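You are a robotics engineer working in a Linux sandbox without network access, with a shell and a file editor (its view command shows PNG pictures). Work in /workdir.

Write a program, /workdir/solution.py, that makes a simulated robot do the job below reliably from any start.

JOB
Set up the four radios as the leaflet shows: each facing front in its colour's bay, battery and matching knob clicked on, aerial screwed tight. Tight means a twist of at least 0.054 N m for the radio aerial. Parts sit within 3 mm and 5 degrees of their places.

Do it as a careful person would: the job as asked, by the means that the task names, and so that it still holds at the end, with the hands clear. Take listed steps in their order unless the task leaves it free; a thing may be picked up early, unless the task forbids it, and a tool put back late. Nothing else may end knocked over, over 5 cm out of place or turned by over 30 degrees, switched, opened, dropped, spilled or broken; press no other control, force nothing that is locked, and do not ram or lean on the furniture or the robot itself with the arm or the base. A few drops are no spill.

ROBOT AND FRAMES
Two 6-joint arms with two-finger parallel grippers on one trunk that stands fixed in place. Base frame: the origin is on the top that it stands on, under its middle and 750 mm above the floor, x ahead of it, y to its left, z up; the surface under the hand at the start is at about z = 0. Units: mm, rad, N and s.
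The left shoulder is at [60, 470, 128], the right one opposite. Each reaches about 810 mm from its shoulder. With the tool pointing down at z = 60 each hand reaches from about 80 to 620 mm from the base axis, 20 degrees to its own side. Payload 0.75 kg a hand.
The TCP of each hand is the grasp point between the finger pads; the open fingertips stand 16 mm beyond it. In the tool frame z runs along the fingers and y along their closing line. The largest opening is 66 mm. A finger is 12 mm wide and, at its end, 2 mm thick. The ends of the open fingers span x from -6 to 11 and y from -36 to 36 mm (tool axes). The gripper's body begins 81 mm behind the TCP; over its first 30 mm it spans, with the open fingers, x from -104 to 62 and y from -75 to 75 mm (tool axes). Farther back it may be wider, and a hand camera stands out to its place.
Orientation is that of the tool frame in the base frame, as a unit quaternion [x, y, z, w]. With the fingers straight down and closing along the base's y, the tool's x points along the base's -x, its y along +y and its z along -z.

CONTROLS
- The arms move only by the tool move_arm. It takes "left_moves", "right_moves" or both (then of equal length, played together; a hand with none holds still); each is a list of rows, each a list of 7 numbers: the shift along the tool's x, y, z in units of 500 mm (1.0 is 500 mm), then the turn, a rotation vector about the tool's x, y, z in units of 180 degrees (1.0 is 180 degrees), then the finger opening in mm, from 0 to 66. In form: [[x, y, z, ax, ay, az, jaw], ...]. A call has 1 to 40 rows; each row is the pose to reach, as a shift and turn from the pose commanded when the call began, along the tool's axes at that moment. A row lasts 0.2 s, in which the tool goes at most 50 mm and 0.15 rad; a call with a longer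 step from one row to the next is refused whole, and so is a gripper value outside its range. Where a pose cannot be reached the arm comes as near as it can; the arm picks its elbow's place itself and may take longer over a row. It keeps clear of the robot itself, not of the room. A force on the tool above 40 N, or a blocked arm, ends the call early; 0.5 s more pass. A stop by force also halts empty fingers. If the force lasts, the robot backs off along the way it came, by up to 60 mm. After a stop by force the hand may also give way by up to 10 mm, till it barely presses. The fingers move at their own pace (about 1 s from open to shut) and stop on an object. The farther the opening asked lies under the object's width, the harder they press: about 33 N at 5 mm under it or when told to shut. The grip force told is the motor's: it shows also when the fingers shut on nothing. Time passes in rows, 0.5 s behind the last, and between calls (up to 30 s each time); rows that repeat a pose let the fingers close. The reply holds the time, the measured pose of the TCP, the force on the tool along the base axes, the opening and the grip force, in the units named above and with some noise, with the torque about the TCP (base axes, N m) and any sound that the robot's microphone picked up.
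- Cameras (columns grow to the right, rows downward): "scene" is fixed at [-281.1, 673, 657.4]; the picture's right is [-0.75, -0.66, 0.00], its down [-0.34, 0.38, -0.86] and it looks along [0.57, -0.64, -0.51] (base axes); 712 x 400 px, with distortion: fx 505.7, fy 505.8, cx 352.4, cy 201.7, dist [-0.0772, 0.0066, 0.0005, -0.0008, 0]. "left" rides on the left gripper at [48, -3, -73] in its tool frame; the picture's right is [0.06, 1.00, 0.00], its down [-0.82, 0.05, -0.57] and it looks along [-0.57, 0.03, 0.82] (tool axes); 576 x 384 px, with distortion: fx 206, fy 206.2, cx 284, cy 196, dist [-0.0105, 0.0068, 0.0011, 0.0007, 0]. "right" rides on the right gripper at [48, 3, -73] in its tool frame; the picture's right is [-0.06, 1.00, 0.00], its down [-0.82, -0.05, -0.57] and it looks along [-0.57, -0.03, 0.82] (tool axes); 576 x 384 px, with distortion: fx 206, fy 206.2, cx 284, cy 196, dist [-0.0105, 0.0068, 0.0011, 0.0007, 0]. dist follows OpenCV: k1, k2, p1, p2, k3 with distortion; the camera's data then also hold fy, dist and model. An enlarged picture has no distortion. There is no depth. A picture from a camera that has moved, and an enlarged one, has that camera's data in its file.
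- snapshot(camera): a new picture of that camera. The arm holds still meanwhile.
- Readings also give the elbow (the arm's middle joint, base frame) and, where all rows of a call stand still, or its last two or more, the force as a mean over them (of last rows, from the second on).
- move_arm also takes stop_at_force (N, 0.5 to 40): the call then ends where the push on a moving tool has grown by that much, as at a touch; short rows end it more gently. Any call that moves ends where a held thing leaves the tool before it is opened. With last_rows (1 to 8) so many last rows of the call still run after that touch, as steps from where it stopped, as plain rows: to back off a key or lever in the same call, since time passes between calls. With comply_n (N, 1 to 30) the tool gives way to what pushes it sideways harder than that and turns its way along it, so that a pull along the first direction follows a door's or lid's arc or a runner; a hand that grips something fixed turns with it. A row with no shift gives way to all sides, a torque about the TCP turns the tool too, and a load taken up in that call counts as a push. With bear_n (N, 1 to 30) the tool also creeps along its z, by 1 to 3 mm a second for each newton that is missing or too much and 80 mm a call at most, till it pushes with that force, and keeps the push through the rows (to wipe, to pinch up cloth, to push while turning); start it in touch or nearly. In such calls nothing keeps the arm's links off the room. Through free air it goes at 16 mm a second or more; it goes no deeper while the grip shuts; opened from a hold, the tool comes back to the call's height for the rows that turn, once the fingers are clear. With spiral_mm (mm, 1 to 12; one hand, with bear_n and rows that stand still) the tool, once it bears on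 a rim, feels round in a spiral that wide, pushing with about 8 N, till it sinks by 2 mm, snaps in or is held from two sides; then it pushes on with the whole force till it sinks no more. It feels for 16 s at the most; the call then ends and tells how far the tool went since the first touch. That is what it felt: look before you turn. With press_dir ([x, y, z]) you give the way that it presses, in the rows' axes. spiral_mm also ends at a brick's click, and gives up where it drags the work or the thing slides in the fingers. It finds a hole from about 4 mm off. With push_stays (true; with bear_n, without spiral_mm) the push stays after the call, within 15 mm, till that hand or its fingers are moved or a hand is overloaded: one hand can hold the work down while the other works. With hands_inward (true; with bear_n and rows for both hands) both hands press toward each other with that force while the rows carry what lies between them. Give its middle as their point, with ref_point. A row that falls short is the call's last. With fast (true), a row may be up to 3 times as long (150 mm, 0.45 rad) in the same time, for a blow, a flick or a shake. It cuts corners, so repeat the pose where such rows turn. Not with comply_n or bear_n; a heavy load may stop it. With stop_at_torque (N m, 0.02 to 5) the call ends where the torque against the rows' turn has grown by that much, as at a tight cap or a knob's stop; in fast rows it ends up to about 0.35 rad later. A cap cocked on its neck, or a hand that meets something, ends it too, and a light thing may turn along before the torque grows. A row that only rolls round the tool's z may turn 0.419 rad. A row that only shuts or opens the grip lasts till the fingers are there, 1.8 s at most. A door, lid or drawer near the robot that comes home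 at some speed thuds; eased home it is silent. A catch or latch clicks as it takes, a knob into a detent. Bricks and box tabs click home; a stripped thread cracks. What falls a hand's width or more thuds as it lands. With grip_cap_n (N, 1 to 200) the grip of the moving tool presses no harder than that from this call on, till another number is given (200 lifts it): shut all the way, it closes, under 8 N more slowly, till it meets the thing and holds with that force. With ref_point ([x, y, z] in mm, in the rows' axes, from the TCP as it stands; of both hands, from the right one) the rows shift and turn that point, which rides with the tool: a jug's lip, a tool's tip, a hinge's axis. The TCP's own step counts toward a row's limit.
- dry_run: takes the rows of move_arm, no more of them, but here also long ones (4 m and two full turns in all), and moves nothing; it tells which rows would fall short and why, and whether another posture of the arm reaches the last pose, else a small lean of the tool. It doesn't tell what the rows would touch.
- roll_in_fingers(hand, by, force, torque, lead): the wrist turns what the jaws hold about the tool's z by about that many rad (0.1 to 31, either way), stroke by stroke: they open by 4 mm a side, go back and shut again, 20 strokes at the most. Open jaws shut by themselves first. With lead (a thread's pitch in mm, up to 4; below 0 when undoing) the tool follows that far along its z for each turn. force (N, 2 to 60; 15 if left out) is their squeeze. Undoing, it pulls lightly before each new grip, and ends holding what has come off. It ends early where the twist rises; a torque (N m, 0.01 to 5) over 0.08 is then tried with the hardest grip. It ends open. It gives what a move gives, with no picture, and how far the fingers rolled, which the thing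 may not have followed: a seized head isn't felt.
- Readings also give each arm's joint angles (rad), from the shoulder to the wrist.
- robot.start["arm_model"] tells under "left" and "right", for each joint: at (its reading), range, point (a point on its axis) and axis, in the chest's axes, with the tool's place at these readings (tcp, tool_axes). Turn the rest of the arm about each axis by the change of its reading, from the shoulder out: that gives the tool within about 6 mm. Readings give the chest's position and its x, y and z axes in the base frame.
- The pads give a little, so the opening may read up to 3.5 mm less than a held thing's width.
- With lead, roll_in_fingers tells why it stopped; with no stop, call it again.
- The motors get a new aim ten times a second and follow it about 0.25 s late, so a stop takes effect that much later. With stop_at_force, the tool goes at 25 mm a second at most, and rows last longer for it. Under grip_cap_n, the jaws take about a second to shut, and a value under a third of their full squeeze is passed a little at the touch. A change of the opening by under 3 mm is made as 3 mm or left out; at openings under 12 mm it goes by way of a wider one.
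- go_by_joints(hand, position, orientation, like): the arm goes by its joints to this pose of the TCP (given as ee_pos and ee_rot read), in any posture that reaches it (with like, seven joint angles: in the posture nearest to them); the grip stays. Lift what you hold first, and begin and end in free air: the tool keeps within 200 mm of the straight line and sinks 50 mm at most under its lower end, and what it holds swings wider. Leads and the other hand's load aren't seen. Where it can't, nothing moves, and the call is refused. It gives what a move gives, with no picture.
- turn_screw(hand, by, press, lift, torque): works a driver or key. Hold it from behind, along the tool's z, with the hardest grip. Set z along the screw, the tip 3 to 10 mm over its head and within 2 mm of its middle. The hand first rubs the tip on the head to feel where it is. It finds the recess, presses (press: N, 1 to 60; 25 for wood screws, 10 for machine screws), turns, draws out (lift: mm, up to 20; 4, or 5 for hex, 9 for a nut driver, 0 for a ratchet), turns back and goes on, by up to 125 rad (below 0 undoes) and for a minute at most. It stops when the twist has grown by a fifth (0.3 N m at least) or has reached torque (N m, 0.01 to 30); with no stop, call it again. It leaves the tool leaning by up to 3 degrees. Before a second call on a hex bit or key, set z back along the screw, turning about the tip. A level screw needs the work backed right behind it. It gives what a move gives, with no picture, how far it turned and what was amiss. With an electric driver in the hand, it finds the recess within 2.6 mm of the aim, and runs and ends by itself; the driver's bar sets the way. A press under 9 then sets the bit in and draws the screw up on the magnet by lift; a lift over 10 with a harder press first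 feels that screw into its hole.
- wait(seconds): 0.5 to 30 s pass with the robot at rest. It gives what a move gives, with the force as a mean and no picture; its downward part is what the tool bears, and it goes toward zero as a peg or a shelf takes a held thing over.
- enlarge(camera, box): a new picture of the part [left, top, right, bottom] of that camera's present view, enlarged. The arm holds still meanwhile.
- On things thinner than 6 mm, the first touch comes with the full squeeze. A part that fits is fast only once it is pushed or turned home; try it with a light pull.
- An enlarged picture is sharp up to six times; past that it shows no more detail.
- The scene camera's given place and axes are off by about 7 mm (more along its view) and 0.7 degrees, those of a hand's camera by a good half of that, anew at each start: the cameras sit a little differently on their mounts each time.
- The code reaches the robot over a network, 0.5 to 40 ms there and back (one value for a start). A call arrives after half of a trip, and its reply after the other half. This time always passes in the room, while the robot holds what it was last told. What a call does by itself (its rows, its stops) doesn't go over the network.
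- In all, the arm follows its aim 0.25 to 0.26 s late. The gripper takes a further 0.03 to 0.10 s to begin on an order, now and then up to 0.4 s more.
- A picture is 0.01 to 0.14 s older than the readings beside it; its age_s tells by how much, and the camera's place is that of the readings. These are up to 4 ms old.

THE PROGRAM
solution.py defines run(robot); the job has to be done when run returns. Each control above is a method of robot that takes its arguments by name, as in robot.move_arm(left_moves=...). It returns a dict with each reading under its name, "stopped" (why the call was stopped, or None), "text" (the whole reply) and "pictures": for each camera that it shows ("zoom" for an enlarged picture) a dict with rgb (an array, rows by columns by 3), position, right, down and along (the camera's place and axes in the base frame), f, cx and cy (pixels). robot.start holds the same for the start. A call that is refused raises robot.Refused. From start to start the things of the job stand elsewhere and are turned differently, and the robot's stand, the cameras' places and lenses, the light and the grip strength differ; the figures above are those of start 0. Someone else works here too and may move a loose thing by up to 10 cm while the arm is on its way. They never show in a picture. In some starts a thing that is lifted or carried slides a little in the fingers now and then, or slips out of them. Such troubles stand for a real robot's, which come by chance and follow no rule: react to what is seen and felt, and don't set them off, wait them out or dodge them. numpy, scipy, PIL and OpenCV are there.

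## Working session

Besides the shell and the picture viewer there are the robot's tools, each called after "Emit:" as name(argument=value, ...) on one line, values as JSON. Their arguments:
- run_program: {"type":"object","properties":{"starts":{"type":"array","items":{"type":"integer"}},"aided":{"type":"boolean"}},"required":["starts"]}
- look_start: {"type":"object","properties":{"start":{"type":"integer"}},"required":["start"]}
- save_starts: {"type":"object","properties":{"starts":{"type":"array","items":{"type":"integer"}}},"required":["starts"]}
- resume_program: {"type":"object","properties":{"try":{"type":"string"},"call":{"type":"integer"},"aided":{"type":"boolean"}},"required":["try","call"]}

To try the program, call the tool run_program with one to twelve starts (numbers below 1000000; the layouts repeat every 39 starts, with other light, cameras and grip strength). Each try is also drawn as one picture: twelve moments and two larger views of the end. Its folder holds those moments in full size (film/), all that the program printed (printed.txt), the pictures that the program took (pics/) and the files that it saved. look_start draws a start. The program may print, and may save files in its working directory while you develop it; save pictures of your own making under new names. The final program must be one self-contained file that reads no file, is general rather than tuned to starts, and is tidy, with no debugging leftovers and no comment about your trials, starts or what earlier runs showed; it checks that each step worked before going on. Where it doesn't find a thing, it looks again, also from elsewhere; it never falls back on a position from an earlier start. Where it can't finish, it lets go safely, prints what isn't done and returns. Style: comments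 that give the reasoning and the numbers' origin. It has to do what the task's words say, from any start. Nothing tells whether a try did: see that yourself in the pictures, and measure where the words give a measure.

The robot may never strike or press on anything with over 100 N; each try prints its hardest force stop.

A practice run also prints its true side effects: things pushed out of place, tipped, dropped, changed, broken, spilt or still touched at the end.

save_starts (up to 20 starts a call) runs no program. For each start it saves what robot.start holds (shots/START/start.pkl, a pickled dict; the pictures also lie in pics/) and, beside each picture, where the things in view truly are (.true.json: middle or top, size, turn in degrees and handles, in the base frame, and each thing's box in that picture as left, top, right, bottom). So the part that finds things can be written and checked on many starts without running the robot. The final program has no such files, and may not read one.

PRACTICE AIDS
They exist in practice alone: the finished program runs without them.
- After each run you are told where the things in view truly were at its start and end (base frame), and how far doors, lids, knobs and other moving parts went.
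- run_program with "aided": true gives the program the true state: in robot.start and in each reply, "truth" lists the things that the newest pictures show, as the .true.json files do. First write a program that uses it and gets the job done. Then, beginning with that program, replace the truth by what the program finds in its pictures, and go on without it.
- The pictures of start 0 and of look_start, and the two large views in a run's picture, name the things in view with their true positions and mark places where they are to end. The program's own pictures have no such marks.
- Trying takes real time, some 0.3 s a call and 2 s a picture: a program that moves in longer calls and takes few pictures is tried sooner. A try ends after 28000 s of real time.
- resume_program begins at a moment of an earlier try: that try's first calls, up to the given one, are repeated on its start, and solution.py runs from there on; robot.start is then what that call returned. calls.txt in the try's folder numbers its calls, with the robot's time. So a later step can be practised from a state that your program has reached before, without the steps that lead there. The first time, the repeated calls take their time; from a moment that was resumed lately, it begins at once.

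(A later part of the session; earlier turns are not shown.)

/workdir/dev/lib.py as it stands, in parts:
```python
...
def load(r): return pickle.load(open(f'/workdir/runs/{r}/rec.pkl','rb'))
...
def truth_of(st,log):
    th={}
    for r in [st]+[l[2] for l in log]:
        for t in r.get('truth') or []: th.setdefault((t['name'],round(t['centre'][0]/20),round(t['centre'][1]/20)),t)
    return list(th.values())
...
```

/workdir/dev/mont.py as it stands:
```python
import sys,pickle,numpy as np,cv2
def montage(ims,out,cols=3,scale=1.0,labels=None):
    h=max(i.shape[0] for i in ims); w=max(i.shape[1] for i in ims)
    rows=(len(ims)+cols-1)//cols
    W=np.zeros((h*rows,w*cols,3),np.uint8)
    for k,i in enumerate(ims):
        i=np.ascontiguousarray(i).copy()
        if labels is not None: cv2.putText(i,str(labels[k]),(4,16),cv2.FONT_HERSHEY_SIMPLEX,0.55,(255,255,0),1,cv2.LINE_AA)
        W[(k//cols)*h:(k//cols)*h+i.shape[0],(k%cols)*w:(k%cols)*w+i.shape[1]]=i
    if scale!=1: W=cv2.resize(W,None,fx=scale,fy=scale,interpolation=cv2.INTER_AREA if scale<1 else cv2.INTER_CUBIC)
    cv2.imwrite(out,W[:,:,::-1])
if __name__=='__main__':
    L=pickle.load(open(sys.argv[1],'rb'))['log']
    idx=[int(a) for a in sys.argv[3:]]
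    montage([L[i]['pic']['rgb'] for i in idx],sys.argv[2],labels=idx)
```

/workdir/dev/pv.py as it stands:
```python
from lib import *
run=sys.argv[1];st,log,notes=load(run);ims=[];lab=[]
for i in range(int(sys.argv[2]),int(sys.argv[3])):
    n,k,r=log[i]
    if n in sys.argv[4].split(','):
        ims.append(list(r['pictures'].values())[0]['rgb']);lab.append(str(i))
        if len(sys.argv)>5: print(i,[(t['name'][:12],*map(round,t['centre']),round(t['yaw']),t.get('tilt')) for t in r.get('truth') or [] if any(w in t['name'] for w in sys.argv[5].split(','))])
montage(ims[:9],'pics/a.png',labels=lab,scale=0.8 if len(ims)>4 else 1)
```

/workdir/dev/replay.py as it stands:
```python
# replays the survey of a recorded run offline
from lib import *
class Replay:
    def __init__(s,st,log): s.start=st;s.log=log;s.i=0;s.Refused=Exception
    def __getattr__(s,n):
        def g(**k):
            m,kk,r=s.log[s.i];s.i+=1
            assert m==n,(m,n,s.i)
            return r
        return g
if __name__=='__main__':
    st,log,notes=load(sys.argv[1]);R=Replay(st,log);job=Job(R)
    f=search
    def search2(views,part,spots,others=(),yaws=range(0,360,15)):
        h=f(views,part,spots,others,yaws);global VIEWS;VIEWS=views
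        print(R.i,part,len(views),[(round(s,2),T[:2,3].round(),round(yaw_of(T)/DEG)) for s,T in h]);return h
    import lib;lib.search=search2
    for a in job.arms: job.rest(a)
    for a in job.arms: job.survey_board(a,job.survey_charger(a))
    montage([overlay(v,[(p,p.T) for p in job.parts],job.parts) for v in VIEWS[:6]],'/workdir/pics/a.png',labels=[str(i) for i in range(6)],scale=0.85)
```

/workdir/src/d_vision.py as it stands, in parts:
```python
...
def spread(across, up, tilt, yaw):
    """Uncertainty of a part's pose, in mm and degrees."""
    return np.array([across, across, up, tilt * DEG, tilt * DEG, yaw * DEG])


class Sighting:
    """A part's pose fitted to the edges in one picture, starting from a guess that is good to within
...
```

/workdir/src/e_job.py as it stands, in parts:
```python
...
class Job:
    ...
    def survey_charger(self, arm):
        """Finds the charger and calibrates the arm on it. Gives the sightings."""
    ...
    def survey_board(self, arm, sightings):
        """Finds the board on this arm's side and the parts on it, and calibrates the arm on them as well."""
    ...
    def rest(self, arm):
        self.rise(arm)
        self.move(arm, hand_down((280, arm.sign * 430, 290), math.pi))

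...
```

```bash
cd /workdir; sed -n 1,260p src/d_vision.py
```

```text
# ---------------------------------------------------------------- pictures

def finger_corners(width):
    """One finger's corners in the tool frame, at its tip and well back, on the side of +y."""
    y = width / 2
    return np.array([(-2.4, y, 16), (7.6, y, 16), (-2.4, y + 2, 16), (7.6, y + 2, 16),
                     (-16, y, -65), (28, y, -65), (-16, y + 32, -65), (30, y + 32, -65)])


class View:
    """A hand camera's picture, with the joint readings at which it was taken."""

    def __init__(self, arm, picture):
        self.arm, self.width = arm, arm.width
        self.q = arm.chain.solve(camera_pose(picture) @ inverse(arm.mount), arm.q)
        self.focal = np.array([picture['f'], picture.get('fy', picture['f'])])
        self.centre = np.array([picture['cx'], picture['cy']])
        self.dist = picture.get('dist')
        image = cv2.GaussianBlur(picture['rgb'].astype(np.float32), (0, 0), 0.7)
        self.size = np.array(image.shape[1::-1])
        if arm.white is None:
            arm.white = self.table_colour(image)
        self.image = image / arm.white      # the table reads 1 in each channel, whatever the light
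        self.tints = {}
        self.update()

    @staticmethod
    def table_colour(image):
        """In an overview, the table is the brighter of the nearly colourless things above the fingers."""
        pixels = image[:len(image) // 3].reshape(-1, 3)
        pixels = pixels[pixels.min(1) >= min(0.78, np.quantile(pixels.min(1) / (pixels.max(1) + 1), 0.8))
                        * (pixels.max(1) + 1)]
        light = pixels.sum(1)
        return np.median(pixels[light >= 0.8 * np.quantile(light, 0.9)], 0).astype(np.float32)

    def update(self):
        """Takes over the arm's present calibration."""
        self.tool = self.arm.tool_at(self.q)
        self.T = self.tool @ self.arm.eye()
        mask = np.zeros(self.image.shape[:2], np.uint8)
        for side in (-1, 1):
            corners = apply(inverse(self.arm.eye()), finger_corners(self.width) * (1, side, 1))
            cv2.fillConvexPoly(mask, cv2.convexHull(self.project(corners).astype(np.int32)), 1)
        self.fingers = cv2.dilate(mask, np.ones((3 + 2 * int(self.focal[0] / 150),) * 2, np.uint8))

    def project(self, points):
        """From the camera frame to pixels."""
        xy = points[..., :2] / np.maximum(points[..., 2:], 1.0)
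        if self.dist is not None:
            k1, k2, p1, p2 = self.dist[:4]
            r2 = np.minimum(np.sum(xy * xy, -1, keepdims=True), 4.0)
            xy = xy * (1 + k1 * r2 + k2 * r2 * r2 + 2 * (xy @ (p2, p1))[..., None]) + r2 * (p2, p1)
        return self.centre + self.focal * xy

    def pixels(self, points):
        return self.project(apply(inverse(self.T), points))

    def on_level(self, pixel, z):
        """Where the line of sight through a pixel meets that height (the slight distortion left out)."""
        ray = self.T[:3, :3] @ np.r_[(pixel - self.centre) / self.focal, 1]
        return self.T[:3, 3] + ray * (z - self.T[2, 3]) / min(ray[2], -0.01)

    def shows(self, pixels, in_front=False):
        """Which pixels lie in the picture and clear of the fingers, or are known to be in front of them."""
        inside = np.all((pixels > 3) & (pixels < self.size - 4), -1)
        u, v = np.moveaxis(np.clip(pixels, 0, self.size - 1).astype(int), -1, 0)
        return inside & ((self.fingers[v, u] == 0) | in_front)

    @staticmethod
    def sample(image, pixels):
        pixels = np.ascontiguousarray(pixels, np.float32)
        return cv2.remap(image, pixels, None, cv2.INTER_LINEAR, borderMode=cv2.BORDER_REPLICATE)

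    def tint(self, name):
        """How well each pixel fits a colour, from 0 to 1. Yellow needs a high saturation to part it
        from the boards' wood, whose hue is near."""
        if name not in self.tints:
            hue, saturation, value = cv2.split(cv2.cvtColor(self.image, cv2.COLOR_RGB2HSV))
            if name == 'black':
                fit = (0.42 - value) / 0.12
            elif name == 'grey':
                fit = np.minimum((0.26 - saturation) / 0.1, (value - 0.3) / 0.1)
            else:
                middle, spread, least = {'red': (2, 18, 0.35), 'yellow': (50, 14, 0.58), 'green': (135, 45, 0.25),
                                         'blue': (222, 30, 0.33), 'wood': (33, 14, 0.18)}[name]
                off = np.abs((hue - middle + 180) % 360 - 180)
                fit = np.minimum.reduce([(spread - off) / 5, (saturation - least) / 0.1, (value - 0.15) / 0.08])
            self.tints[name] = np.clip(fit, 0, 1).astype(np.float32)
        return self.tints[name]

    def outline(self, part, T, others):
        """The edges of part, standing at T, that this picture should show, in the part's frame."""
        eye = apply(inverse(T), self.T[:3, 3])
        points, along, out, silhouette = part.shape.outline(eye)
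        world = apply(T, points)
        # Nothing between the fingers is hidden by them, but black shows only against the gap, and only in outline.
        black = part.tint == 'black'
        between = np.abs(apply(inverse(self.tool), world)[:, 1]) < self.width / 2 + (-0.5 if black else 2)
        keep = self.shows(self.pixels(world), between) & (points[:, 2] >= part.buried - 0.5) & (silhouette | (not black))
        keep[keep] = ~part.shape.hides(points[keep], eye)
        for other in others:
            if other is not part and keep.any():
                back = inverse(other.T if other.in_hand is None else self.tool @ other.in_hand)
                keep[keep] = ~other.shape.hides(apply(back, world[keep]), apply(back, self.T[:3, 3]), 0.5)
        return points[keep], along[keep], out[keep], silhouette[keep]

    def edges_near(self, pixels, normals, reach, dark=False):
        """For each pixel the offset along its normal to the likeliest edge, and that edge's contrast.
        For a dark thing, only edges count that get lighter along the normal."""
        offsets = np.arange(-reach - 1.5, reach + 1.51, 0.5)
        lines = pixels[:, None] + offsets[:, None] * normals[:, None]
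        sideways = normals[:, None, ::-1] * (1, -1)
        profile = sum(self.sample(self.image, lines + k * sideways) for k in (-1.5, 0, 1.5)) / 3
        slope = profile[:, 2:] - profile[:, :-2]
        slope = np.linalg.norm(np.maximum(slope, 0) if dark else slope, axis=2)
        before, peak, after = slope[:, :-2], slope[:, 1:-1], slope[:, 2:]
        offsets = offsets[2:-2]
        merit = np.where((peak >= before) & (peak > after), np.sqrt(peak) * np.exp(-0.5 * (offsets / reach) ** 2), 0)
        best = np.arange(len(merit)), merit.argmax(1)
        between = (before[best] - after[best]) / np.minimum(before[best] - 2 * peak[best] + after[best], -1e-9)
        return offsets[best[1]] + np.clip(between, -1, 1) / 4, np.where(merit[best] > 0, peak[best], 0)


def normals_in_picture(view, to_camera, points, along, out=None):
    """The pixels of edge points and the edges' normals there, on the side of `out` if that is given."""
    pixels = view.project(apply(to_camera, points))
    normals = unit(view.project(apply(to_camera, points + 0.2 * along)) - pixels)[:, ::-1] * (-1, 1)
    if out is not None:
        normals[np.sum(normals * (view.project(apply(to_camera, points + out)) - pixels), 1) < 0] *= -1
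    return pixels, normals


def spread(across, up, tilt, yaw):
    """Uncertainty of a part's pose, in mm and degrees."""
    return np.array([across, across, up, tilt * DEG, tilt * DEG, yaw * DEG])


class Sighting:
    """A part's pose fitted to the edges in one picture, starting from a guess that is good to within
    the first of reaches (mm). The fit is held toward `expected` by the uncertainty `doubt`."""

    def __init__(self, view, part, guess, doubt, others=(), reaches=(2.0, 1.2, 0.8, 0.5, 0.5), expected=None):
        self.view, self.part, self.T = view, part, guess
        self.support, self.count = 0.0, 0
        expected = guess if expected is None else expected
        for reach in reaches:
            points, along, out, silhouette = view.outline(part, self.T, others)
            if len(points) < 12:
                self.support = 0.0
                return
            to_camera = inverse(view.T) @ self.T
            pixels, normals = normals_in_picture(view, to_camera, points, along, out)
            scale = view.focal[0] / np.median(apply(to_camera, points)[:, 2])       # pixels per mm
            offsets, contrast = view.edges_near(pixels, normals, max(2.0, reach * scale), part.tint == 'black')
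            slopes = np.stack([np.sum((view.project(apply(to_camera, points + 0.01 * axis)) - pixels) * normals, 1)
                               for axis in (X, Y, Z)], 1) / 0.01
            J = np.c_[slopes, np.cross(points, slopes)]
            # An edge is good to a fraction of a pixel plus what the shapes lack; one that is faint,
            # or a crease in a rounded surface, counts for less.
            noise = (0.7 + 0.3 * scale) * np.where(silhouette | (part.shape is CHARGER), 1.0, 2.0)
            trust = np.clip((contrast - 0.015) / 0.04, 0, 1) / noise ** 2
            off, step = to_twist(inverse(expected) @ self.T), np.zeros(6)
            for _ in range(4):
                weights = trust / (1 + ((offsets - J @ step) / max(0.6, reach * scale / 2.5)) ** 2)
                H = J.T @ (J * weights[:, None])
                step = np.linalg.solve(H + np.diag(doubt ** -2.0), J.T @ (weights * offsets) - off / doubt ** 2)
            self.T = self.T @ from_twist(step)
            rest = offsets - J @ step
            self.support = np.mean((np.abs(rest) < max(0.9, 0.45 * scale)) & (contrast > 0.025))
        self.count = len(points)
        self.in_camera = inverse(view.T) @ self.T
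        # What this picture alone says of the pose, as six equations, none trusted beyond 0.2 mm or 0.1 degrees.
        floor = spread(0.2, 0.2, 0.1, 0.1)
        u, s, v = np.linalg.svd(J * floor * np.sqrt(weights)[:, None], full_matrices=False)
        self.rows = (s / np.hypot(1, s))[:, None] * v / floor
        self.rest = u.T @ (rest * np.sqrt(weights)) / np.hypot(1, s)

    def misfit(self, in_camera):
        return self.rows @ to_twist(inverse(self.in_camera) @ in_camera) - self.rest


def scan(views, part, T, slides, others=()):
    """Slides the part's outline over a lattice of shifts. Gives the best score and pose; the score is
    near 1 if the outline lies on edges, with the part's colour inside and not outside."""
    step = np.linalg.norm(slides[1] - slides[0])
    total, weight = np.zeros(len(slides)), 1e-6
    for view in views:
        points, along, out, silhouette = view.outline(part, T, others)
        eye = apply(inverse(T), view.T[:3, 3])
        # A view that shows little of the outline says little, or a part could be "found" behind any other.
        whole, _, _, rim = part.shape.outline(eye)
        share = min(1.0, 1.4 * silhouette.sum() / np.sum(rim & (whole[:, 2] >= part.buried - 0.5)))
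        silhouette &= ~part.shape.hides(eye + 3 * (points + 2 * out - eye), eye)    # not against itself
        pick = np.linspace(0, len(points) - 1, min(len(points), 110)).astype(int)
        if silhouette[pick].sum() < 6:
            continue
        points, along, out, silhouette = points[pick], along[pick], out[pick], silhouette[pick]
        to_camera = inverse(view.T) @ T
        _, normals = normals_in_picture(view, to_camera, points, along, out)
        gap = max(1.5, step * view.focal[0] / np.median(apply(to_camera, points)[:, 2]))
        slid = view.pixels(apply(T, points) + slides[:, None])
        inner, outer = slid - gap * normals, slid + gap * normals
        contrast = np.linalg.norm(view.sample(view.image, inner) - view.sample(view.image, outer), axis=2)
        tint = view.tint(part.tint)
        border = (view.sample(tint, inner) * (1 - 0.7 * view.sample(tint, outer)))[:, silhouette]
        total += share * (0.4 * np.minimum(contrast / 0.2, 1).mean(1) + 0.6 * border.mean(1))
        weight += share
    best = total.argmax()
    return total[best] / max(weight, 0.35 * len(views)), shift(*slides[best]) @ T


def ground_grid(middle, reach, level):
    """Points 3 mm apart, up to reach from middle along x and y."""
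    line = np.arange(-reach, reach, 3.0)
    return np.stack(np.meshgrid(middle[0] + line, middle[1] + line, [level], indexing='ij'), -1)[:, :, 0]


def tint_map(views, tint, grid, probes):
    """For each grid point, how well the views show that colour at the probes' offsets from it."""
    total, seen = 0.0, 0.0
    for view, probe in itertools.product(views, probes):
        pixels = view.pixels(grid + probe)
        shown = view.shows(pixels)
        total, seen = total + shown * view.sample(view.tint(tint), pixels), seen + shown
    return total / (seen + 0.3)


def likely_spots(views, part, grid, count):
    """Up to count grid points where all views show the part's colour along an upright line and
    something else around it."""
    height, radius = part.shape.height, 16 if part.shape.is_round else 42
    core = tint_map(views, part.tint, grid, [f * height * Z for f in (0.45, 0.65, 0.85)])
    ring = tint_map(views, part.tint, grid, [turn(Z * a * DEG) @ (radius, 0, 0.65 * height) for a in range(0, 360, 60)])
    merit = cv2.GaussianBlur(core - 0.8 * ring, (0, 0), radius / 16)
    spots = []
    while len(spots) < count and merit.max() > 0.2:
        spots.append(grid[np.unravel_index(merit.argmax(), merit.shape)])
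        merit[np.linalg.norm(grid - spots[-1], axis=2) < 0.7 * radius] = 0
    return spots


def search(views, part, spots, others=(), yaws=range(0, 360, 15)):
    """The best standing pose of the part near each spot, with its score, best first."""
    found = []
    for spot in spots:
        if part.shape.is_round:
            _, T = scan(views, part, shift(*spot), lattice(9, 1.5), others)
            found.append(scan(views, part, T, lattice(2, 1), others))
            continue
        rough = [scan(views, part, upright(*spot, yaw * DEG), lattice(15, 3), others) for yaw in yaws]
        rough.sort(key=lambda hit: -hit[0])
        found.append(max((scan(views, part, T @ upright(0, 0, 0, yaw * DEG), lattice(3, 1), others)
                          for _, T in rough[:4] for yaw in (-8, -4, 0, 4, 8)), key=lambda hit: hit[0]))
    return sorted(found, key=lambda hit: -hit[0])


class EdgeMap:
    """Where a view has edges, by direction and spread over reach mm, so that very many poses can be
    tried quickly. What the fingers and the known parts cover is left out."""
```

```bash
cd /workdir; grep -n "^\[1[0-2][0-9][0-9]\]" runs/034_start6/log.txt | grep -v "not allowed" | cut -c1-200 | sed -n 5,22p; cd dev; python - <<'E'
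from lib import *
st,log,notes=load('034_start6')
last=None
for i,(n,k,r) in enumerate(log):
    for t in r.get('truth') or []:
        if t['name'].startswith('red') and 'knob' in t['name']:
            c=tuple(np.round(t['centre']))
            if c!=last: print(i,n,t['name'],c,t.get('tilt'))
            last=c
E
python pv.py 034_start6 1045 1050 enlarge,snapshot
```

```text
327:[1012]     sight 130 yellow radio  sup 1.00 n 44 d [ 0.2 -0.6  0.7  0.  -0.  -0.2]
328:[1012]    rel [  0.1   6.5 101.6   0.2   0.3]
329:[1014]     sight 131 battery held sup 0.73 n 137 d [ 0.  0. -0. -0. -0.  0.]
330:[1015]     sight 132 yellow radio  sup 1.00 n 42 d [-0.2 -0.3  0.7  0.  -0.   0. ]
331:[1015]    rel [ 0.9  2.7 59.9 -0.6 -0.2]
332:[1020]     glide [ 0.8 -1.  -0.8] [-0.3  0.2  0.2] [0.5 0.2 0.8]
333:[1021]     sight 133 battery held sup 0.77 n 137 d [-0.  0. -0.  0.  0. -0.]
334:[1022]     sight 134 yellow radio  sup 0.95 n 43 d [-0.   0.2  0.4  0.  -0.   0.1]
335:[1022]    rel [-1.2  0.6 45.4  0.3  0. ]
336:[1027]     glide [ 0.2  0.4 -0.7] [-0.3  0.6 -0.4] [ 1.8 -1.5  1.4]
337:[1028]      press 6 {} tip [225.   84.2  33.2] F [-0.2 -1.3  5.9] w 51.2 t 1602.0
338:[1029]     sight 135 battery held sup 0.84 n 106 d [-0.1 -0.   0.  -0.   0.   0.1]
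339:[1030]     sight 136 yellow radio  sup 0.94 n 103 d [-0.7  0.2  0.  -0.2 -0.1  0.3]
340:[1030]    rel [ 1.3 -0.5 14.8  0.6 -0.3]
341:[1036]   !! move_arm ['heard: snap']
342:[1038]      push [-0.8  1.3 -0.1] [ 0.3  0.3 -0.2] steps 8 Fmax 20 lat 7 F [-0.4 -0.6 15.8] True
343:[1042]   done battery [0. 0. 0. 0. 0. 0.]
344:[1042] install red knob red radio
0 move_arm red channel knob (np.float64(210.0), np.float64(385.0), np.float64(18.0)) 0
752 move_arm red channel knob (np.float64(208.0), np.float64(385.0), np.float64(18.0)) 0
793 move_arm red channel knob (np.float64(202.0), np.float64(388.0), np.float64(18.0)) 0
1201 move_arm red channel knob (np.float64(201.0), np.float64(387.0), np.float64(18.0)) 1
1202 move_arm red channel knob (np.float64(202.0), np.float64(387.0), np.float64(41.0)) 1
1204 move_arm red channel knob (np.float64(202.0), np.float64(389.0), np.float64(150.0)) 1
1205 move_arm red channel knob (np.float64(145.0), np.float64(102.0), np.float64(144.0)) 1
1206 move_arm red channel knob (np.float64(147.0), np.float64(103.0), np.float64(147.0)) 1
1208 enlarge red channel knob (np.float64(147.0), np.float64(104.0), np.float64(147.0)) 1
1209 move_arm red channel knob (np.float64(150.0), np.float64(104.0), np.float64(146.0)) 1
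1210 move_arm red channel knob (np.float64(150.0), np.float64(104.0), np.float64(139.0)) 1
1211 move_arm red channel knob (np.float64(149.0), np.float64(104.0), np.float64(137.0)) 1
1213 enlarge red channel knob (np.float64(149.0), np.float64(104.0), np.float64(136.0)) 1
1214 move_arm red channel knob (np.float64(150.0), np.float64(104.0), np.float64(134.0)) 1
1215 move_arm red channel knob (np.float64(151.0), np.float64(104.0), np.float64(133.0)) 1
1216 move_arm red channel knob (np.float64(151.0), np.float64(104.0), np.float64(128.0)) 0
1217 move_arm red channel knob (np.float64(150.0), np.float64(104.0), np.float64(125.0)) 1
1218 move_arm red channel knob (np.float64(150.0), np.float64(104.0), np.float64(123.0)) 1
1223 move_arm red channel knob (np.float64(150.0), np.float64(103.0), np.float64(121.0)) 1
1225 move_arm red channel knob (np.float64(150.0), np.float64(104.0), np.float64(120.0)) 1
1228 move_arm red channel knob (np.float64(150.0), np.float64(104.0), np.float64(119.0)) 0
1627 move_arm red channel knob (np.float64(150.0), np.float64(105.0), np.float64(119.0)) 1
1632 move_arm red channel knob (np.float64(149.0), np.float64(104.0), np.float64(119.0)) 0
1645 move_arm red channel knob (np.float64(150.0), np.float64(104.0), np.float64(120.0)) 1
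1646 move_arm red channel knob (np.float64(149.0), np.float64(104.0), np.float64(119.0)) 0
1649 move_arm red channel knob (np.float64(148.0), np.float64(104.0), np.float64(119.0)) 0
1650 move_arm red channel knob (np.float64(148.0), np.float64(107.0), np.float64(121.0)) 2
1651 move_arm red channel knob (np.float64(149.0), np.float64(103.0), np.float64(119.0)) 0
1658 move_arm red channel knob (np.float64(149.0), np.float64(104.0), np.float64(119.0)) 0
```

View /workdir/pics/a.png

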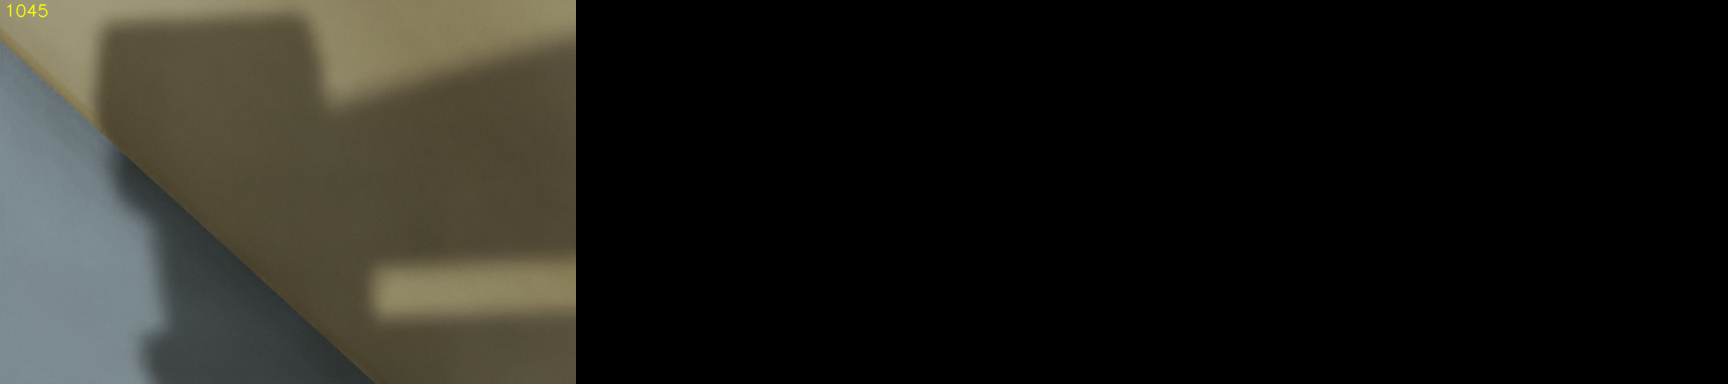

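```bash
cd /workdir; grep -n "survey" runs/034_start6/log.txt | cut -c1-900; cd dev; python - <<'E'
from lib import *
st,log,notes=load('034_start6')
seen={}
for i,(n,k,r) in enumerate(log[:110]):
    for t in r.get('truth') or []:
        key=(t['name'],round(t['centre'][0]/10),round(t['centre'][1]/10))
        if key not in seen: seen[key]=1;print(i,t['name'],np.round(t['centre']),round(t['yaw']))
print([(i,n) for i,(n,k,r) in enumerate(log[:90]) if n in('snapshot',)])
E
cat lib.py sv.py | head -80
```

```text
1:[30] survey right [ 0.1  0.3 -0.9 -1.4 -1.9 -1.5] [-0.1  0.  -0.4] [-0.3 -0.4  0. ] [0.7 5.9 8.2] [('charger', array([244.2,  42.6]), -32), ('board', array([ 307., -265.]), -90), ('aerial', array([ 237.2, -174.9]), 0), ('battery', array([ 310.1, -204.7]), -90), ('aerial', array([ 234.3, -295.1]), 0), ('battery', array([ 308. , -325.1]), -92), ('red radio', array([ 363.9, -314.2]), 73), ('green radio', array([ 381.2, -206. ]), -91), ('red knob', array([ 405.8, -311.1]), 0), ('green knob', array([ 232.8, -351.4]), 0), ('blue knob', array([ 243.3, -210.9]), 0)]
2:[71] survey left [ 0.8 -0.5 -0.2 -2.5  0.2  1.3] [11.5 -0.8 -0.7] [-0.3 -0.2  0.1] [0.9 5.8 7.4] [('charger', array([244.2,  42.6]), -32), ('board', array([ 307., -265.]), -90), ('aerial', array([ 237.2, -174.9]), 0), ('battery', array([ 310.1, -204.7]), -90), ('aerial', array([ 234.3, -295.1]), 0), ('battery', array([ 308. , -325.1]), -92), ('red radio', array([ 363.9, -314.2]), 73), ('green radio', array([ 381.2, -206. ]), -91), ('red knob', array([ 405.8, -311.1]), 0), ('green knob', array([ 232.8, -351.4]), 0), ('blue knob', array([ 243.3, -210.9]), 0), ('board', array([292., 355.]), -88), ('aerial', array([218.2, 438.9]), 1), ('battery', array([293.1, 413.8]), -88), ('aerial', array([222.6, 318.9]),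 -1), ('battery', array([297.8, 293.6]), -88), ('yellow radio', array([364. , 405.5]), 2), ('blue radio', array([368., 296.]), -88), ('yellow knob', array([215.5, 272.2]), 0)]
0 radio charger [234.  45.  17.] -32
0 red crew radio [ 355. -311.   63.] 73
0 yellow crew radio [353. 408.  63.] 2
0 green crew radio [ 372. -204.   63.] -91
0 blue crew radio [358. 299.  63.] -88
0 radio battery [ 299. -322.   55.] -91
0 red channel knob [210. 385.  18.] -88
0 radio aerial [ 226. -292.   40.] -91
0 radio battery [283. 416.  55.] -88
0 yellow channel knob [205. 275.  18.] 19
0 radio aerial [208. 441.  40.] -88
0 radio battery [ 302. -202.   55.] -91
0 green channel knob [ 225. -348.   18.] -91
0 radio aerial [ 229. -172.   40.] -91
0 radio battery [287. 296.  55.] -88
0 blue channel knob [ 235. -209.   18.] -2
81 red crew radio [ 354. -311.   63.] 73
85 red crew radio [116. -58. 189.] 90
[(3, 'snapshot'), (10, 'snapshot'), (12, 'snapshot'), (14, 'snapshot'), (17, 'snapshot'), (19, 'snapshot'), (21, 'snapshot'), (23, 'snapshot'), (25, 'snapshot'), (27, 'snapshot'), (29, 'snapshot'), (32, 'snapshot'), (38, 'snapshot'), (40, 'snapshot'), (42, 'snapshot'), (44, 'snapshot'), (46, 'snapshot'), (48, 'snapshot'), (50, 'snapshot'), (52, 'snapshot'), (54, 'snapshot'), (56, 'snapshot'), (58, 'snapshot'), (60, 'snapshot'), (62, 'snapshot'), (64, 'snapshot'), (66, 'snapshot'), (68, 'snapshot'), (70, 'snapshot')]
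import pickle,sys,glob,os
sys.path.insert(0,'/workdir/dev')
from mont import montage
for _f in sorted(glob.glob('/workdir/src/*.py')): exec(compile(open(_f).read(),_f,'exec'))
np.set_printoptions(suppress=True,linewidth=220,precision=2)
def load(r): return pickle.load(open(f'/workdir/runs/{r}/rec.pkl','rb'))
class FakeRobot:
    def __init__(s,st): s.start=st
def draw(view,pts,col=(255,0,255),im=None,k=1):
    if im is None: im=cv2.resize(np.clip(view.image*150,0,255).astype(np.uint8),None,fx=k,fy=k,interpolation=cv2.INTER_CUBIC)
    for u,v in pts:
        if -5<u<view.size[0]+5 and -5<v<view.size[1]+5: cv2.circle(im,(int(round(((u+.5)*k-.5)*16)),int(round(((v+.5)*k-.5)*16))),9,col,-1,cv2.LINE_AA,4)
    return im
def overlay(view,items,others=(),k=1):
    im=draw(view,[],k=k)
    for part,T in items:
        P=view.outline(part,T,others)[0];draw(view,view.pixels(apply(T,P)),im=im,k=k)
    return im
def truth_of(st,log):
    th={}
    for r in [st]+[l[2] for l in log]:
        for t in r.get('truth') or []: th.setdefault((t['name'],round(t['centre'][0]/20),round(t['centre'][1]/20)),t)
    return list(th.values())
SH=dict(radio=RADIO,battery=BATTERY,knob=KNOB,aerial=AERIAL,charger=CHARGER,board=BOARD)
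def revive(st,log,n):
    arm=Arm(FakeRobot(st),n['side']);arm.cal=n['cal'];arm.white=n['white'];arm.q=n['q'];arm.width=n['width']
    v=View(arm,list(log[n['idx']][2]['pictures'].values())[0]);p=Part(n['name'],SH[n['name']],n['colour'],n['T']);p.buried=n['buried']
    O=[]
    for a,c,T,h in n['others']: o=Part(a,SH[a],c,T);o.in_hand=h;O.append(o)
    return v,p,O
from replay import *
import lib
run,name=sys.argv[1],sys.argv[2]
st,log,notes=load(run);R=Replay(st,log);job=Job(R)
class Stop(Exception): pass
po=Job.places_of
def places_of(s,views,part,*a):
    h=po(s,views,part,*a)
    if str(part)==name and h and h[0][0]>0.45:
        T=h[0][1];ims=[]
        for v in views:
            c=v.pixels(apply(T,[(0,0,50)]))[0];x,y=np.clip(c-60,0,v.size-120).astype(int)
            im=overlay(v,[(part,T)],s.parts,k=3)[3*y:3*y+360,3*x:3*x+360]
            t=cv2.resize(np.dstack([v.tint(part.tint)*255]*3).astype(np.uint8)[y:y+120,x:x+120],(360,360))
            ims.append(np.vstack([im,t]))
        cv2.imwrite('/workdir/pics/a.png',np.hstack(ims)[...,::-1]);print(h[0][0]);raise Stop
    return h
Job.places_of=places_of
try:
    for a in job.arms: job.rest(a)
    for a in job.arms: job.survey_board(a,job.survey_charger(a))
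except Stop: pass
```

```bash
cd /workdir/dev; cat replay.py; ls ../runs | awk -F_ '{print $1}' | uniq -c | tail -22 | tr '\n' ' '; sed -n 260,510p ../src/d_vision.py
```

```text
# replays the survey of a recorded run offline
from lib import *
class Replay:
    def __init__(s,st,log): s.start=st;s.log=log;s.i=0;s.Refused=Exception
    def __getattr__(s,n):
        def g(**k):
            m,kk,r=s.log[s.i];s.i+=1
            assert m==n,(m,n,s.i)
            return r
        return g
if __name__=='__main__':
    st,log,notes=load(sys.argv[1]);R=Replay(st,log);job=Job(R)
    f=search
    def search2(views,part,spots,others=(),yaws=range(0,360,15)):
        h=f(views,part,spots,others,yaws);global VIEWS;VIEWS=views
        print(R.i,part,len(views),[(round(s,2),T[:2,3].round(),round(yaw_of(T)/DEG)) for s,T in h]);return h
    import lib;lib.search=search2
    for a in job.arms: job.rest(a)
    for a in job.arms: job.survey_board(a,job.survey_charger(a))
    montage([overlay(v,[(p,p.T) for p in job.parts],job.parts) for v in VIEWS[:6]],'/workdir/pics/a.png',labels=[str(i) for i in range(6)],scale=0.85)
      1 013       1 014       1 015       1 016       1 017       1 018       1 019       4 020       1 021       1 022       6 023       1 024       6 025       6 026       8 027       1 028       1 029       8 030       4 031       1 032       1 033       4 034     tried quickly. What the fingers and the known parts cover is left out."""

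    DIRECTIONS = 12

    def __init__(self, view, part, others, reach):
        self.view = view
        covered = view.fingers.copy()
        for other in others:
            for hull in other.shape.hulls if other is not part and other.tint else ():
                seen = apply(inverse(view.T) @ other.T, hull)
                if seen[:, 2].min() > 20:
                    cv2.fillConvexPoly(covered, cv2.convexHull(view.project(seen).astype(np.int32)), 1)
        covered[[0, -1]] = covered[:, [0, -1]] = 1
        self.open = cv2.dilate(covered, np.ones((3, 3), np.uint8)) == 0
        # A battery hardly stands out from the table, so a step of 0.075 in brightness counts in full.
        gx, gy = (cv2.Sobel(view.image, -1, *order, scale=1 / 4) for order in ((1, 0), (0, 1)))
        cos2, sin2 = (cv2.GaussianBlur(np.sum(g, 2), (0, 0), 0.8) for g in (gx * gx - gy * gy, 2 * gx * gy))
        strength = self.open * np.clip((np.hypot(cos2, sin2) ** 0.5 - 0.025) / 0.05, 0, 1)
        radius = max(1, round(reach * view.focal[0] / view.T[2, 3]))
        disc = cv2.getStructuringElement(cv2.MORPH_ELLIPSE, (2 * radius + 1,) * 2)

        def widened(image):
            return cv2.GaussianBlur(cv2.dilate(image.astype(np.float32), disc), (0, 0), radius / 2) * self.open

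        self.edges = np.array([widened(strength * np.maximum(np.cos(np.arctan2(sin2, cos2) - angle), 0) ** 4)
                               for angle in np.arange(self.DIRECTIONS) * 2 * math.pi / self.DIRECTIONS])
        self.inside = widened(view.tint(part.tint))
        self.outside = widened(1 - view.tint(part.tint) * (part.tint != 'grey'))


def sweep(maps, part, T, slides):
    """Like scan, for a part in any attitude and on edge maps: the best score and pose."""
    shape, found, shown = part.shape, 0.0, 0.0
    core = np.concatenate([hull.mean(0) + 0.6 * (hull[::len(hull) // 8] - hull.mean(0)) for hull in shape.hulls[:2]])
    for edge_map in maps:
        view = edge_map.view
        eye = apply(inverse(T), view.T[:3, 3])
        points, along, out, silhouette = shape.outline(eye)
        pick = np.flatnonzero(~shape.hides(points, eye) & (silhouette | (part.tint == 'grey')))
        pick = pick[np.linspace(0, len(pick) - 1, 48).astype(int)]
        _, normals = normals_in_picture(view, inverse(view.T) @ T, points[pick], along[pick])
        direction = np.round(np.arctan2(*normals.T[::-1]) / math.pi * EdgeMap.DIRECTIONS).astype(int) % EdgeMap.DIRECTIONS
        values, counts = [], []
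        for probes, image, layer in ((points[pick], edge_map.edges, (direction,)), (core, edge_map.inside, ()),
                                     ((points + 3 * out)[pick[::3]], edge_map.outside, ())):
            pixels = np.clip(view.pixels(apply(T, probes) + slides[:, None]) + 0.5, 0, view.size - 1).astype(int)
            where = pixels[..., 1], pixels[..., 0]
            values.append(image[layer + where].mean(1))
            counts.append(edge_map.open[where].mean(1))
        found, shown = found + np.array(values), shown + np.array(counts)
    score = np.prod(found / (shown + 0.15), 0)
    return score.max(), shift(*slides[score.argmax()]) @ T


def attitudes(part):
    """For each way in which a part may come to rest, its poses all round, over the origin."""
    tips = {'radio': (90 * X, -90 * X, 90 * Y, -90 * Y),
            'battery': (30 * X, -30 * X, 55 * X, -55 * X, 90 * X, 90 * Y, 110 * Y, 70 * Y)}.get(part.name, (90 * X,))
    return [[upright(0, 0, 0, yaw * DEG) @ part.shape.resting(turn(tip * DEG))
             for yaw in (range(0, 360, 15) if tip.any() or not part.shape.is_round else (0,))] for tip in (0 * X, *tips)]


def fit_pose(views, part, T, others):
    """Fits a pose that is good to some millimetres to several views at once. Gives its merit and the
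    pose: the share of its edges that were found, and more or less for a dark patch seen or missed."""
    doubt = spread(5, 5, 8, 8)
    for reach in (5, 4, 3, 2, 1.5, 1):
        sightings = [s for s in (Sighting(view, part, T, doubt, others, (reach,)) for view in views) if s.count]
        errors, step = [s.misfit(inverse(s.view.T) @ T) for s in sightings], np.zeros(6)
        for _ in range(5):      # a view that has caught on something else loses its say
            H, pull = np.diag(doubt ** -2.0), np.zeros(6)
            for s, error in zip(sightings, errors):
                weight = 1 / (1 + np.sum((error + s.rows @ step) ** 2) / 20)
                H, pull = H + weight * s.rows.T @ s.rows, pull - weight * s.rows.T @ error
            step = np.linalg.solve(H, pull)
        T = T @ from_twist(step)
    sightings = [Sighting(view, part, T, spread(0.5, 0.5, 0.5, 0.5), others, (1.5, 1, 0.7)) for view in views]
    whole = sum(len(part.shape.outline(apply(inverse(T), view.T[:3, 3]))[0]) for view in views)
    support = sum(s.support * s.count for s in sightings) / max(sum(s.count for s in sightings), 0.35 * whole)
    signs = []
    for sighting in sightings if part.shape.telltale else ():
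        (points, normal), view = part.shape.telltale, sighting.view
        pixels = view.pixels(apply(sighting.T, points))
        if unit(apply(inverse(T), view.T[:3, 3]) - points.mean(0)) @ normal > 0.2 and view.shows(pixels).all():
            light = view.sample(view.image, pixels[None]).max(2)
            signs.append(0.1 if np.quantile(light, 0.06) < 0.62 * np.median(light) else -0.1)
    return support + max(signs, default=0.0), T


def all_round(part, step=18):
    """Rotations step degrees apart, from upright to past level. The rest follow by half a turn."""
    for tip in range(0, 120, step):
        for bearing in np.linspace(0, 360, max(1, round(360 * math.sin(tip * DEG) / step)), endpoint=False):
            for spin in range(0, {'radio': 360, 'battery': 180}.get(part.name, 1), step):
                yield turn(Z * bearing * DEG) @ turn(X * tip * DEG) @ turn(Z * (spin - bearing) * DEG)


def identify(views, part, place, level, others, possible):
    """The best possible pose of the part near that place, on or a little over that level, and its merit.
    A fallen part may lean on anything, so every attitude is tried, from coarse to fine."""
    shape, step = part.shape, {'knob': 4, 'aerial': 5}.get(part.name, 8)
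    coarse, fine = ([EdgeMap(view, part, others, reach) for view in views] for reach in (0.6 * step, 2.0))
    corners = np.concatenate(shape.hulls)

    def turned(T, vector):
        return T @ shift(*shape.middle) @ pose(turn(vector)) @ shift(*-shape.middle)

    def ranked(hits):
        return sorted((hit for hit in hits if possible(hit[1])), key=lambda hit: -hit[0])

    slides = np.concatenate([lattice(3 * step, step) + z * Z for z in range(0, int(level) + 17, step)])
    starts = []
    for _, T in ranked(sweep(coarse, part, shift(*place[:2]) @ shape.resting(R), slides) for R in all_round(part)):
        if len(starts) < 12 and all(np.abs(apply(T - other, corners)).max() > 2.2 * step for other in starts):
            starts.append(T)
    slides, hits = np.concatenate([lattice(3, 3) + z * Z for z in (-3, 0, 3)]), []
    for T in starts:
        for angle in (8 * DEG, 8 * DEG, 4 * DEG):
            score, T = max((sweep(fine, part, turned(T, angle * axis), slides) for axis in (0 * X, X, -X, Y, -Y, Z, -Z)),
                           key=lambda hit: hit[0])
        hits.append((score, T))
    fits = ranked(fit_pose(views, part, T, others) for _, T in ranked(hits)[:5])
    if not fits:
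        return 0.0, None
    # The outlines are nearly the same after a slide along the part, or half a turn about any of its axes.
    fits = ranked(fits + [fit_pose(views, part, fits[0][1] @ shift(z=z), others) for z in (-7, 7)])
    fits = ranked(fits + [fit_pose(views, part, turned(fits[0][1], math.pi * axis), others) for axis in (X, Y, Z)])
    merit, T = fits[0]
    return (merit + sweep(fine, part, T, np.zeros((1, 3)))[0]) / 2, T


def board_outline(views, near):
    """A board's pose but for a half turn: its rectangle has wood just inside and, unlike a wooden
    floor, none just outside. None if there is no such place."""
    grid = ground_grid(near, 240, 0.0)
    wood = tint_map(views, 'wood', grid, [BOARD_TOP * Z]).astype(np.float32)
    cells, hits = ground_grid((0, 0), 180, 0.0), []
    for yaw in np.arange(0, 180, 2) * DEG:
        beyond = np.max(np.abs(cells @ turn(Z * yaw))[..., :2] - BOARD.boxes[0][1][:2], -1)
        kernel = -np.sign(beyond) * (np.abs(beyond) < 10)
        merit = cv2.filter2D(wood, -1, kernel / np.sum(kernel > 0), borderType=cv2.BORDER_CONSTANT)
        hits.append((merit.max(), upright(*grid[np.unravel_index(merit.argmax(), merit.shape)], yaw)))
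    score, T = max(hits, key=lambda hit: hit[0])
    return T if score > 0.3 else None


def charger_from_labels(view):
    """The charger's pose as this view sees it, from two or more of its labels; None without them.
    Good to some millimetres even before the arm is calibrated."""
    blobs = []
    for colour, x in zip(COLOURS, BAY_X):
        mask = (view.tint(colour) > 0.5).astype(np.uint8)
        for contour in cv2.findContours(mask, cv2.RETR_EXTERNAL, cv2.CHAIN_APPROX_NONE)[0]:
            if len(contour) < 30 or not view.shows(contour[:, 0]).all():
                continue
            flat = np.array([view.on_level(p, CHARGER_TOP)[:2] for p in contour[::2, 0]], np.float32)
            middle, sides, _ = cv2.minAreaRect(flat)
            if 40 < max(sides) < 66 and 15 < min(sides) < 30 and cv2.contourArea(flat) > 0.75 * np.prod(sides):
                blobs.append((x, np.array(middle)))
    best = []
    for (x1, p1), (x2, p2) in itertools.combinations(blobs, 2):
        if x1 != x2 and abs(np.linalg.norm((p2 - p1) / (x2 - x1)) - 1) < 0.2:
            row = [(x, p) for x, p in blobs if np.linalg.norm(p1 + (x - x1) * (p2 - p1) / (x2 - x1) - p) < 14]
            if len(row) > len(best):
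                best = row
    if not best:
        return None
    (x1, p1), (x2, p2) = best[0], best[-1]
    guess = upright(*p1, 0, math.atan2(*(p2 - p1)[::-1])) @ shift(-x1, -LABEL_Y)
    labels = np.array([(x, LABEL_Y, CHARGER_TOP) for x, _ in best])
    pixels = view.pixels([(*p, CHARGER_TOP) for _, p in best])
    loose = spread(30, 10, 2, 10) if not view.arm.cal[:6].any() else spread(30, 3, 0.6, 10)

    def misfit(v):
        return np.r_[(view.pixels(apply(guess @ from_twist(v * loose), labels)) - pixels).ravel() / 0.5, v]

    return guess @ from_twist(least_squares(misfit, np.zeros(6)).x * loose)


def calibrate_mount(arm, views):
    """Finds how the camera sits on the hand from three edges of each finger: the tip, the far inner
    edge and the near outer edge."""
    lines = []
    for view in views:
        y = view.width / 2
        ends = [((-1.6, y, 16), (6.8, y, 16)), ((-2.7, y, 14), (-7.2, y, -14)), ((8.1, y + 2.4, 14), (15.1, y + 11.3, -14))]
        points = np.concatenate([np.linspace(a, b, 14) for a, b in ends])
        along = np.repeat([unit(np.subtract(b, a)) for a, b in ends], 14, 0)
        lines.append((np.r_[points, points * (1, -1, 1)], np.r_[along, along * (1, -1, 1)]))

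    def contrast(move):
        total = 0.0
        for view, (points, along) in zip(views, lines):
            pixels, normals = normals_in_picture(view, inverse(arm.mount @ shift(*move)), points, along)
            inner, outer = (view.sample(view.tint('black'), pixels[None] + k * normals) for k in (-5, 5))
            total += np.abs(inner - outer).sum()
        return total

    mount = np.zeros(6)
    for radius, step in ((12, 2.0), (2, 0.7)):
        line = np.arange(-radius, radius + 0.01, step)
        mount[:3] = max((mount[:3] + move for move in itertools.product(line, repeat=3)), key=contrast)
    for reach in (8, 5, 3, 3):
        targets = []
        for view, (points, along) in zip(views, lines):
            pixels, normals = normals_in_picture(view, inverse(arm.mount @ from_twist(mount)), points, along)
            offsets, strength = view.edges_near(pixels, normals, reach)
            targets.append((pixels + offsets[:, None] * normals, normals * (strength > 0.03)[:, None]))

        def misfit(v):
            back = inverse(arm.mount @ from_twist(v))
            return np.concatenate([np.sum((view.project(apply(back, points)) - pixels) * normals, 1)
                                   for view, (points, _), (pixels, normals) in zip(views, lines, targets)]
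                                  + [v / Arm.SPREAD[12:18]])

        mount = least_squares(misfit, mount, loss='soft_l1', x_scale=Arm.SPREAD[12:18]).x
    arm.cal[12:18] = mount
    arm.mount_misfit = misfit
    return np.median(np.abs(misfit(mount)))


def calibrate(arm, sightings, movable):
    """Fits the arm's calibration, and the places of the movable parts, to all its sightings."""
    count = len(arm.cal)
    views = {s.view for s in sightings}
    scales = np.r_[Arm.SPREAD, np.tile([30, 30, 10 * DEG], len(movable))]

    def places(v):
        moved = {part: part.T @ upright(x, y, 0, yaw) for part, (x, y, yaw) in zip(movable, v[count:].reshape(-1, 3))}
        return {s.part: moved.get(s.part, s.part.T) for s in sightings}

    def misfit(scaled):
        v = scaled * scales
        cameras = {view: inverse(arm.tool_at(view.q, v[:count]) @ arm.eye(v[:count])) for view in views}
        at = places(v)
        errors = [s.misfit(cameras[s.view] @ at[s.part]) for s in sightings]
        # A sighting that is far off, as of a part that was moved since, loses its say.
        errors = [e * (1 + e @ e / 20) ** -0.4 for e in errors]
        fingers = arm.mount_misfit(v[12:18])
        return np.concatenate(errors + [0.5 * fingers / (1 + fingers ** 2) ** 0.25, scaled])

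    start = np.r_[arm.cal, np.zeros(3 * len(movable))] / scales
    v = least_squares(misfit, start, max_nfev=15, ftol=1e-3, diff_step=1e-5).x * scales
    arm.cal = v[:count]
    for part, T in places(v).items():
        part.T = T
    for view in views:
        view.update()
```

```bash
cd /workdir/dev; cat > kn.py <<'E'
from replay import *
import lib
runs=[os.path.basename(d) for p in ('025','026','027','030','031','034') for d in sorted(glob.glob(f'/workdir/runs/{p}*'))][int(sys.argv[1])::2]
ob=Job.on_board
for run in runs:
    st,log,notes=load(run);R=Replay(st,log);job=Job(R);out=[]
    TR=[t for t in truth_of(st,log[:75]) if 'knob' in t['name'] or 'crew radio' in t['name']]
    def on_board(s,views,part,board):
        h=ob(s,views,part,board)
        for sc,T in h[:1]:
            if sc>0.35:
                ok=any(part.colour in t['name'] and part.name in t['name'].split()[-1] and np.linalg.norm(T[:2,3]-t['centre'][:2])<20 for t in TR)
                S=[Sighting(v,part,T,spread(3,2,.7,3),s.parts,(4,3,2,1.5)) for v in views]
                out.append((part.name,ok,sc,sum(x.support*x.count for x in S)/max(1,sum(x.count for x in S)),sum(x.count for x in S),part.colour))
        return h
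    Job.on_board=on_board
    try:
        for a in job.arms: job.rest(a)
        for a in job.arms: job.survey_board(a,job.survey_charger(a))
    except AssertionError as e: print(run,'diverged',e)
    for nm in('knob','radio'):
        print(run,nm[0],'T',' '.join('%.2f/%.2f'%o[2:4] for o in out if o[0]==nm and o[1]),'F',' '.join('%.2f/%.2f/%d%s'%(*o[2:5],o[5][0]) for o in out if o[0]==nm and not o[1]),flush=True)
E
(timeout 560 python kn.py 0 > /tmp/k0.txt 2>&1 & timeout 560 python kn.py 1 > /tmp/k1.txt 2>&1; wait); cat /tmp/k0.txt /tmp/k1.txt | grep -v " r T" | cut -c1-150; echo; cat /tmp/k0.txt /tmp/k1.txt | grep " r T" | grep -v "F $"
```

```text
025_start10 k T 0.96/0.94 0.87/0.98 1.00/0.93 0.95/0.79 F 
025_start5 k T 0.92/0.94 0.94/0.97 0.98/0.97 0.88/0.86 F 
025_start7 k T 0.94/0.91 0.90/0.97 1.00/0.92 0.92/0.85 F 
026_start10 k T 0.96/0.94 0.85/0.97 1.00/0.93 0.95/0.81 F 
026_start5 k T 0.95/0.94 0.93/0.97 0.98/0.95 0.87/0.87 F 
026_start8 k T 0.90/0.92 0.86/0.95 0.99/0.91 0.85/0.83 F 
027_start12 k T 0.94/0.91 0.85/0.98 0.98/0.90 0.91/0.86 F 
027_start14 k T 0.90/0.93 0.87/0.97 1.00/0.95 0.93/0.90 F 
027_start16 k T 0.92/0.96 0.89/0.98 0.97/0.95 0.85/0.79 F 
027_start18 k T 0.95/0.90 0.89/0.96 1.00/0.93 0.90/0.85 F 
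030_start1 k T 0.89/0.93 0.82/0.92 0.99/0.91 0.87/0.83 F 
030_start3 k T 0.93/0.94 0.86/0.96 0.97/0.88 0.85/0.83 F 
030_start6 k T 0.96/0.92 0.85/0.95 0.96/0.96 0.94/0.79 F 
030_start8 k T 0.88/0.93 0.86/0.97 0.99/0.94 0.86/0.85 F 
025_start4 k T 0.97/0.94 0.89/0.98 1.00/0.97 0.89/0.86 F 
025_start6 k T 0.97/0.90 0.82/0.95 0.97/0.91 0.94/0.79 F 0.58/0.94/17r
025_start8 k T 0.89/0.92 0.87/0.97 0.99/0.96 0.86/0.83 F 
026_start11 k T 0.95/0.94 0.88/0.94 0.98/0.96 0.88/0.89 F 
026_start7 k T 0.93/0.92 0.90/0.96 0.99/0.95 0.91/0.84 F 
026_start9 k T 0.83/0.89 0.84/0.96 0.98/0.95 0.85/0.91 F 
027_start13 k T 0.94/0.94 0.83/0.99 0.99/0.97 0.98/0.81 F 0.53/1.00/27r
027_start15 k T 0.86/0.87 0.81/0.95 0.98/0.94 0.97/0.86 F 
027_start17 k T 0.99/0.94 0.87/0.98 1.00/0.95 0.91/0.84 F 
027_start19 k T 0.95/0.93 0.91/0.98 0.99/0.96 0.92/0.89 F 
030_start2 k T 0.62/0.95 0.90/0.98 0.99/0.94 0.94/0.92 F 
030_start4 k T 0.95/0.95 0.88/0.99 0.99/0.97 0.89/0.85 F 
030_start7 k T 0.94/0.92 0.88/0.97 1.00/0.94 0.91/0.86 F 
030_start9 k T 0.85/0.90 0.87/0.96 0.98/0.95 0.88/0.89 F 
```

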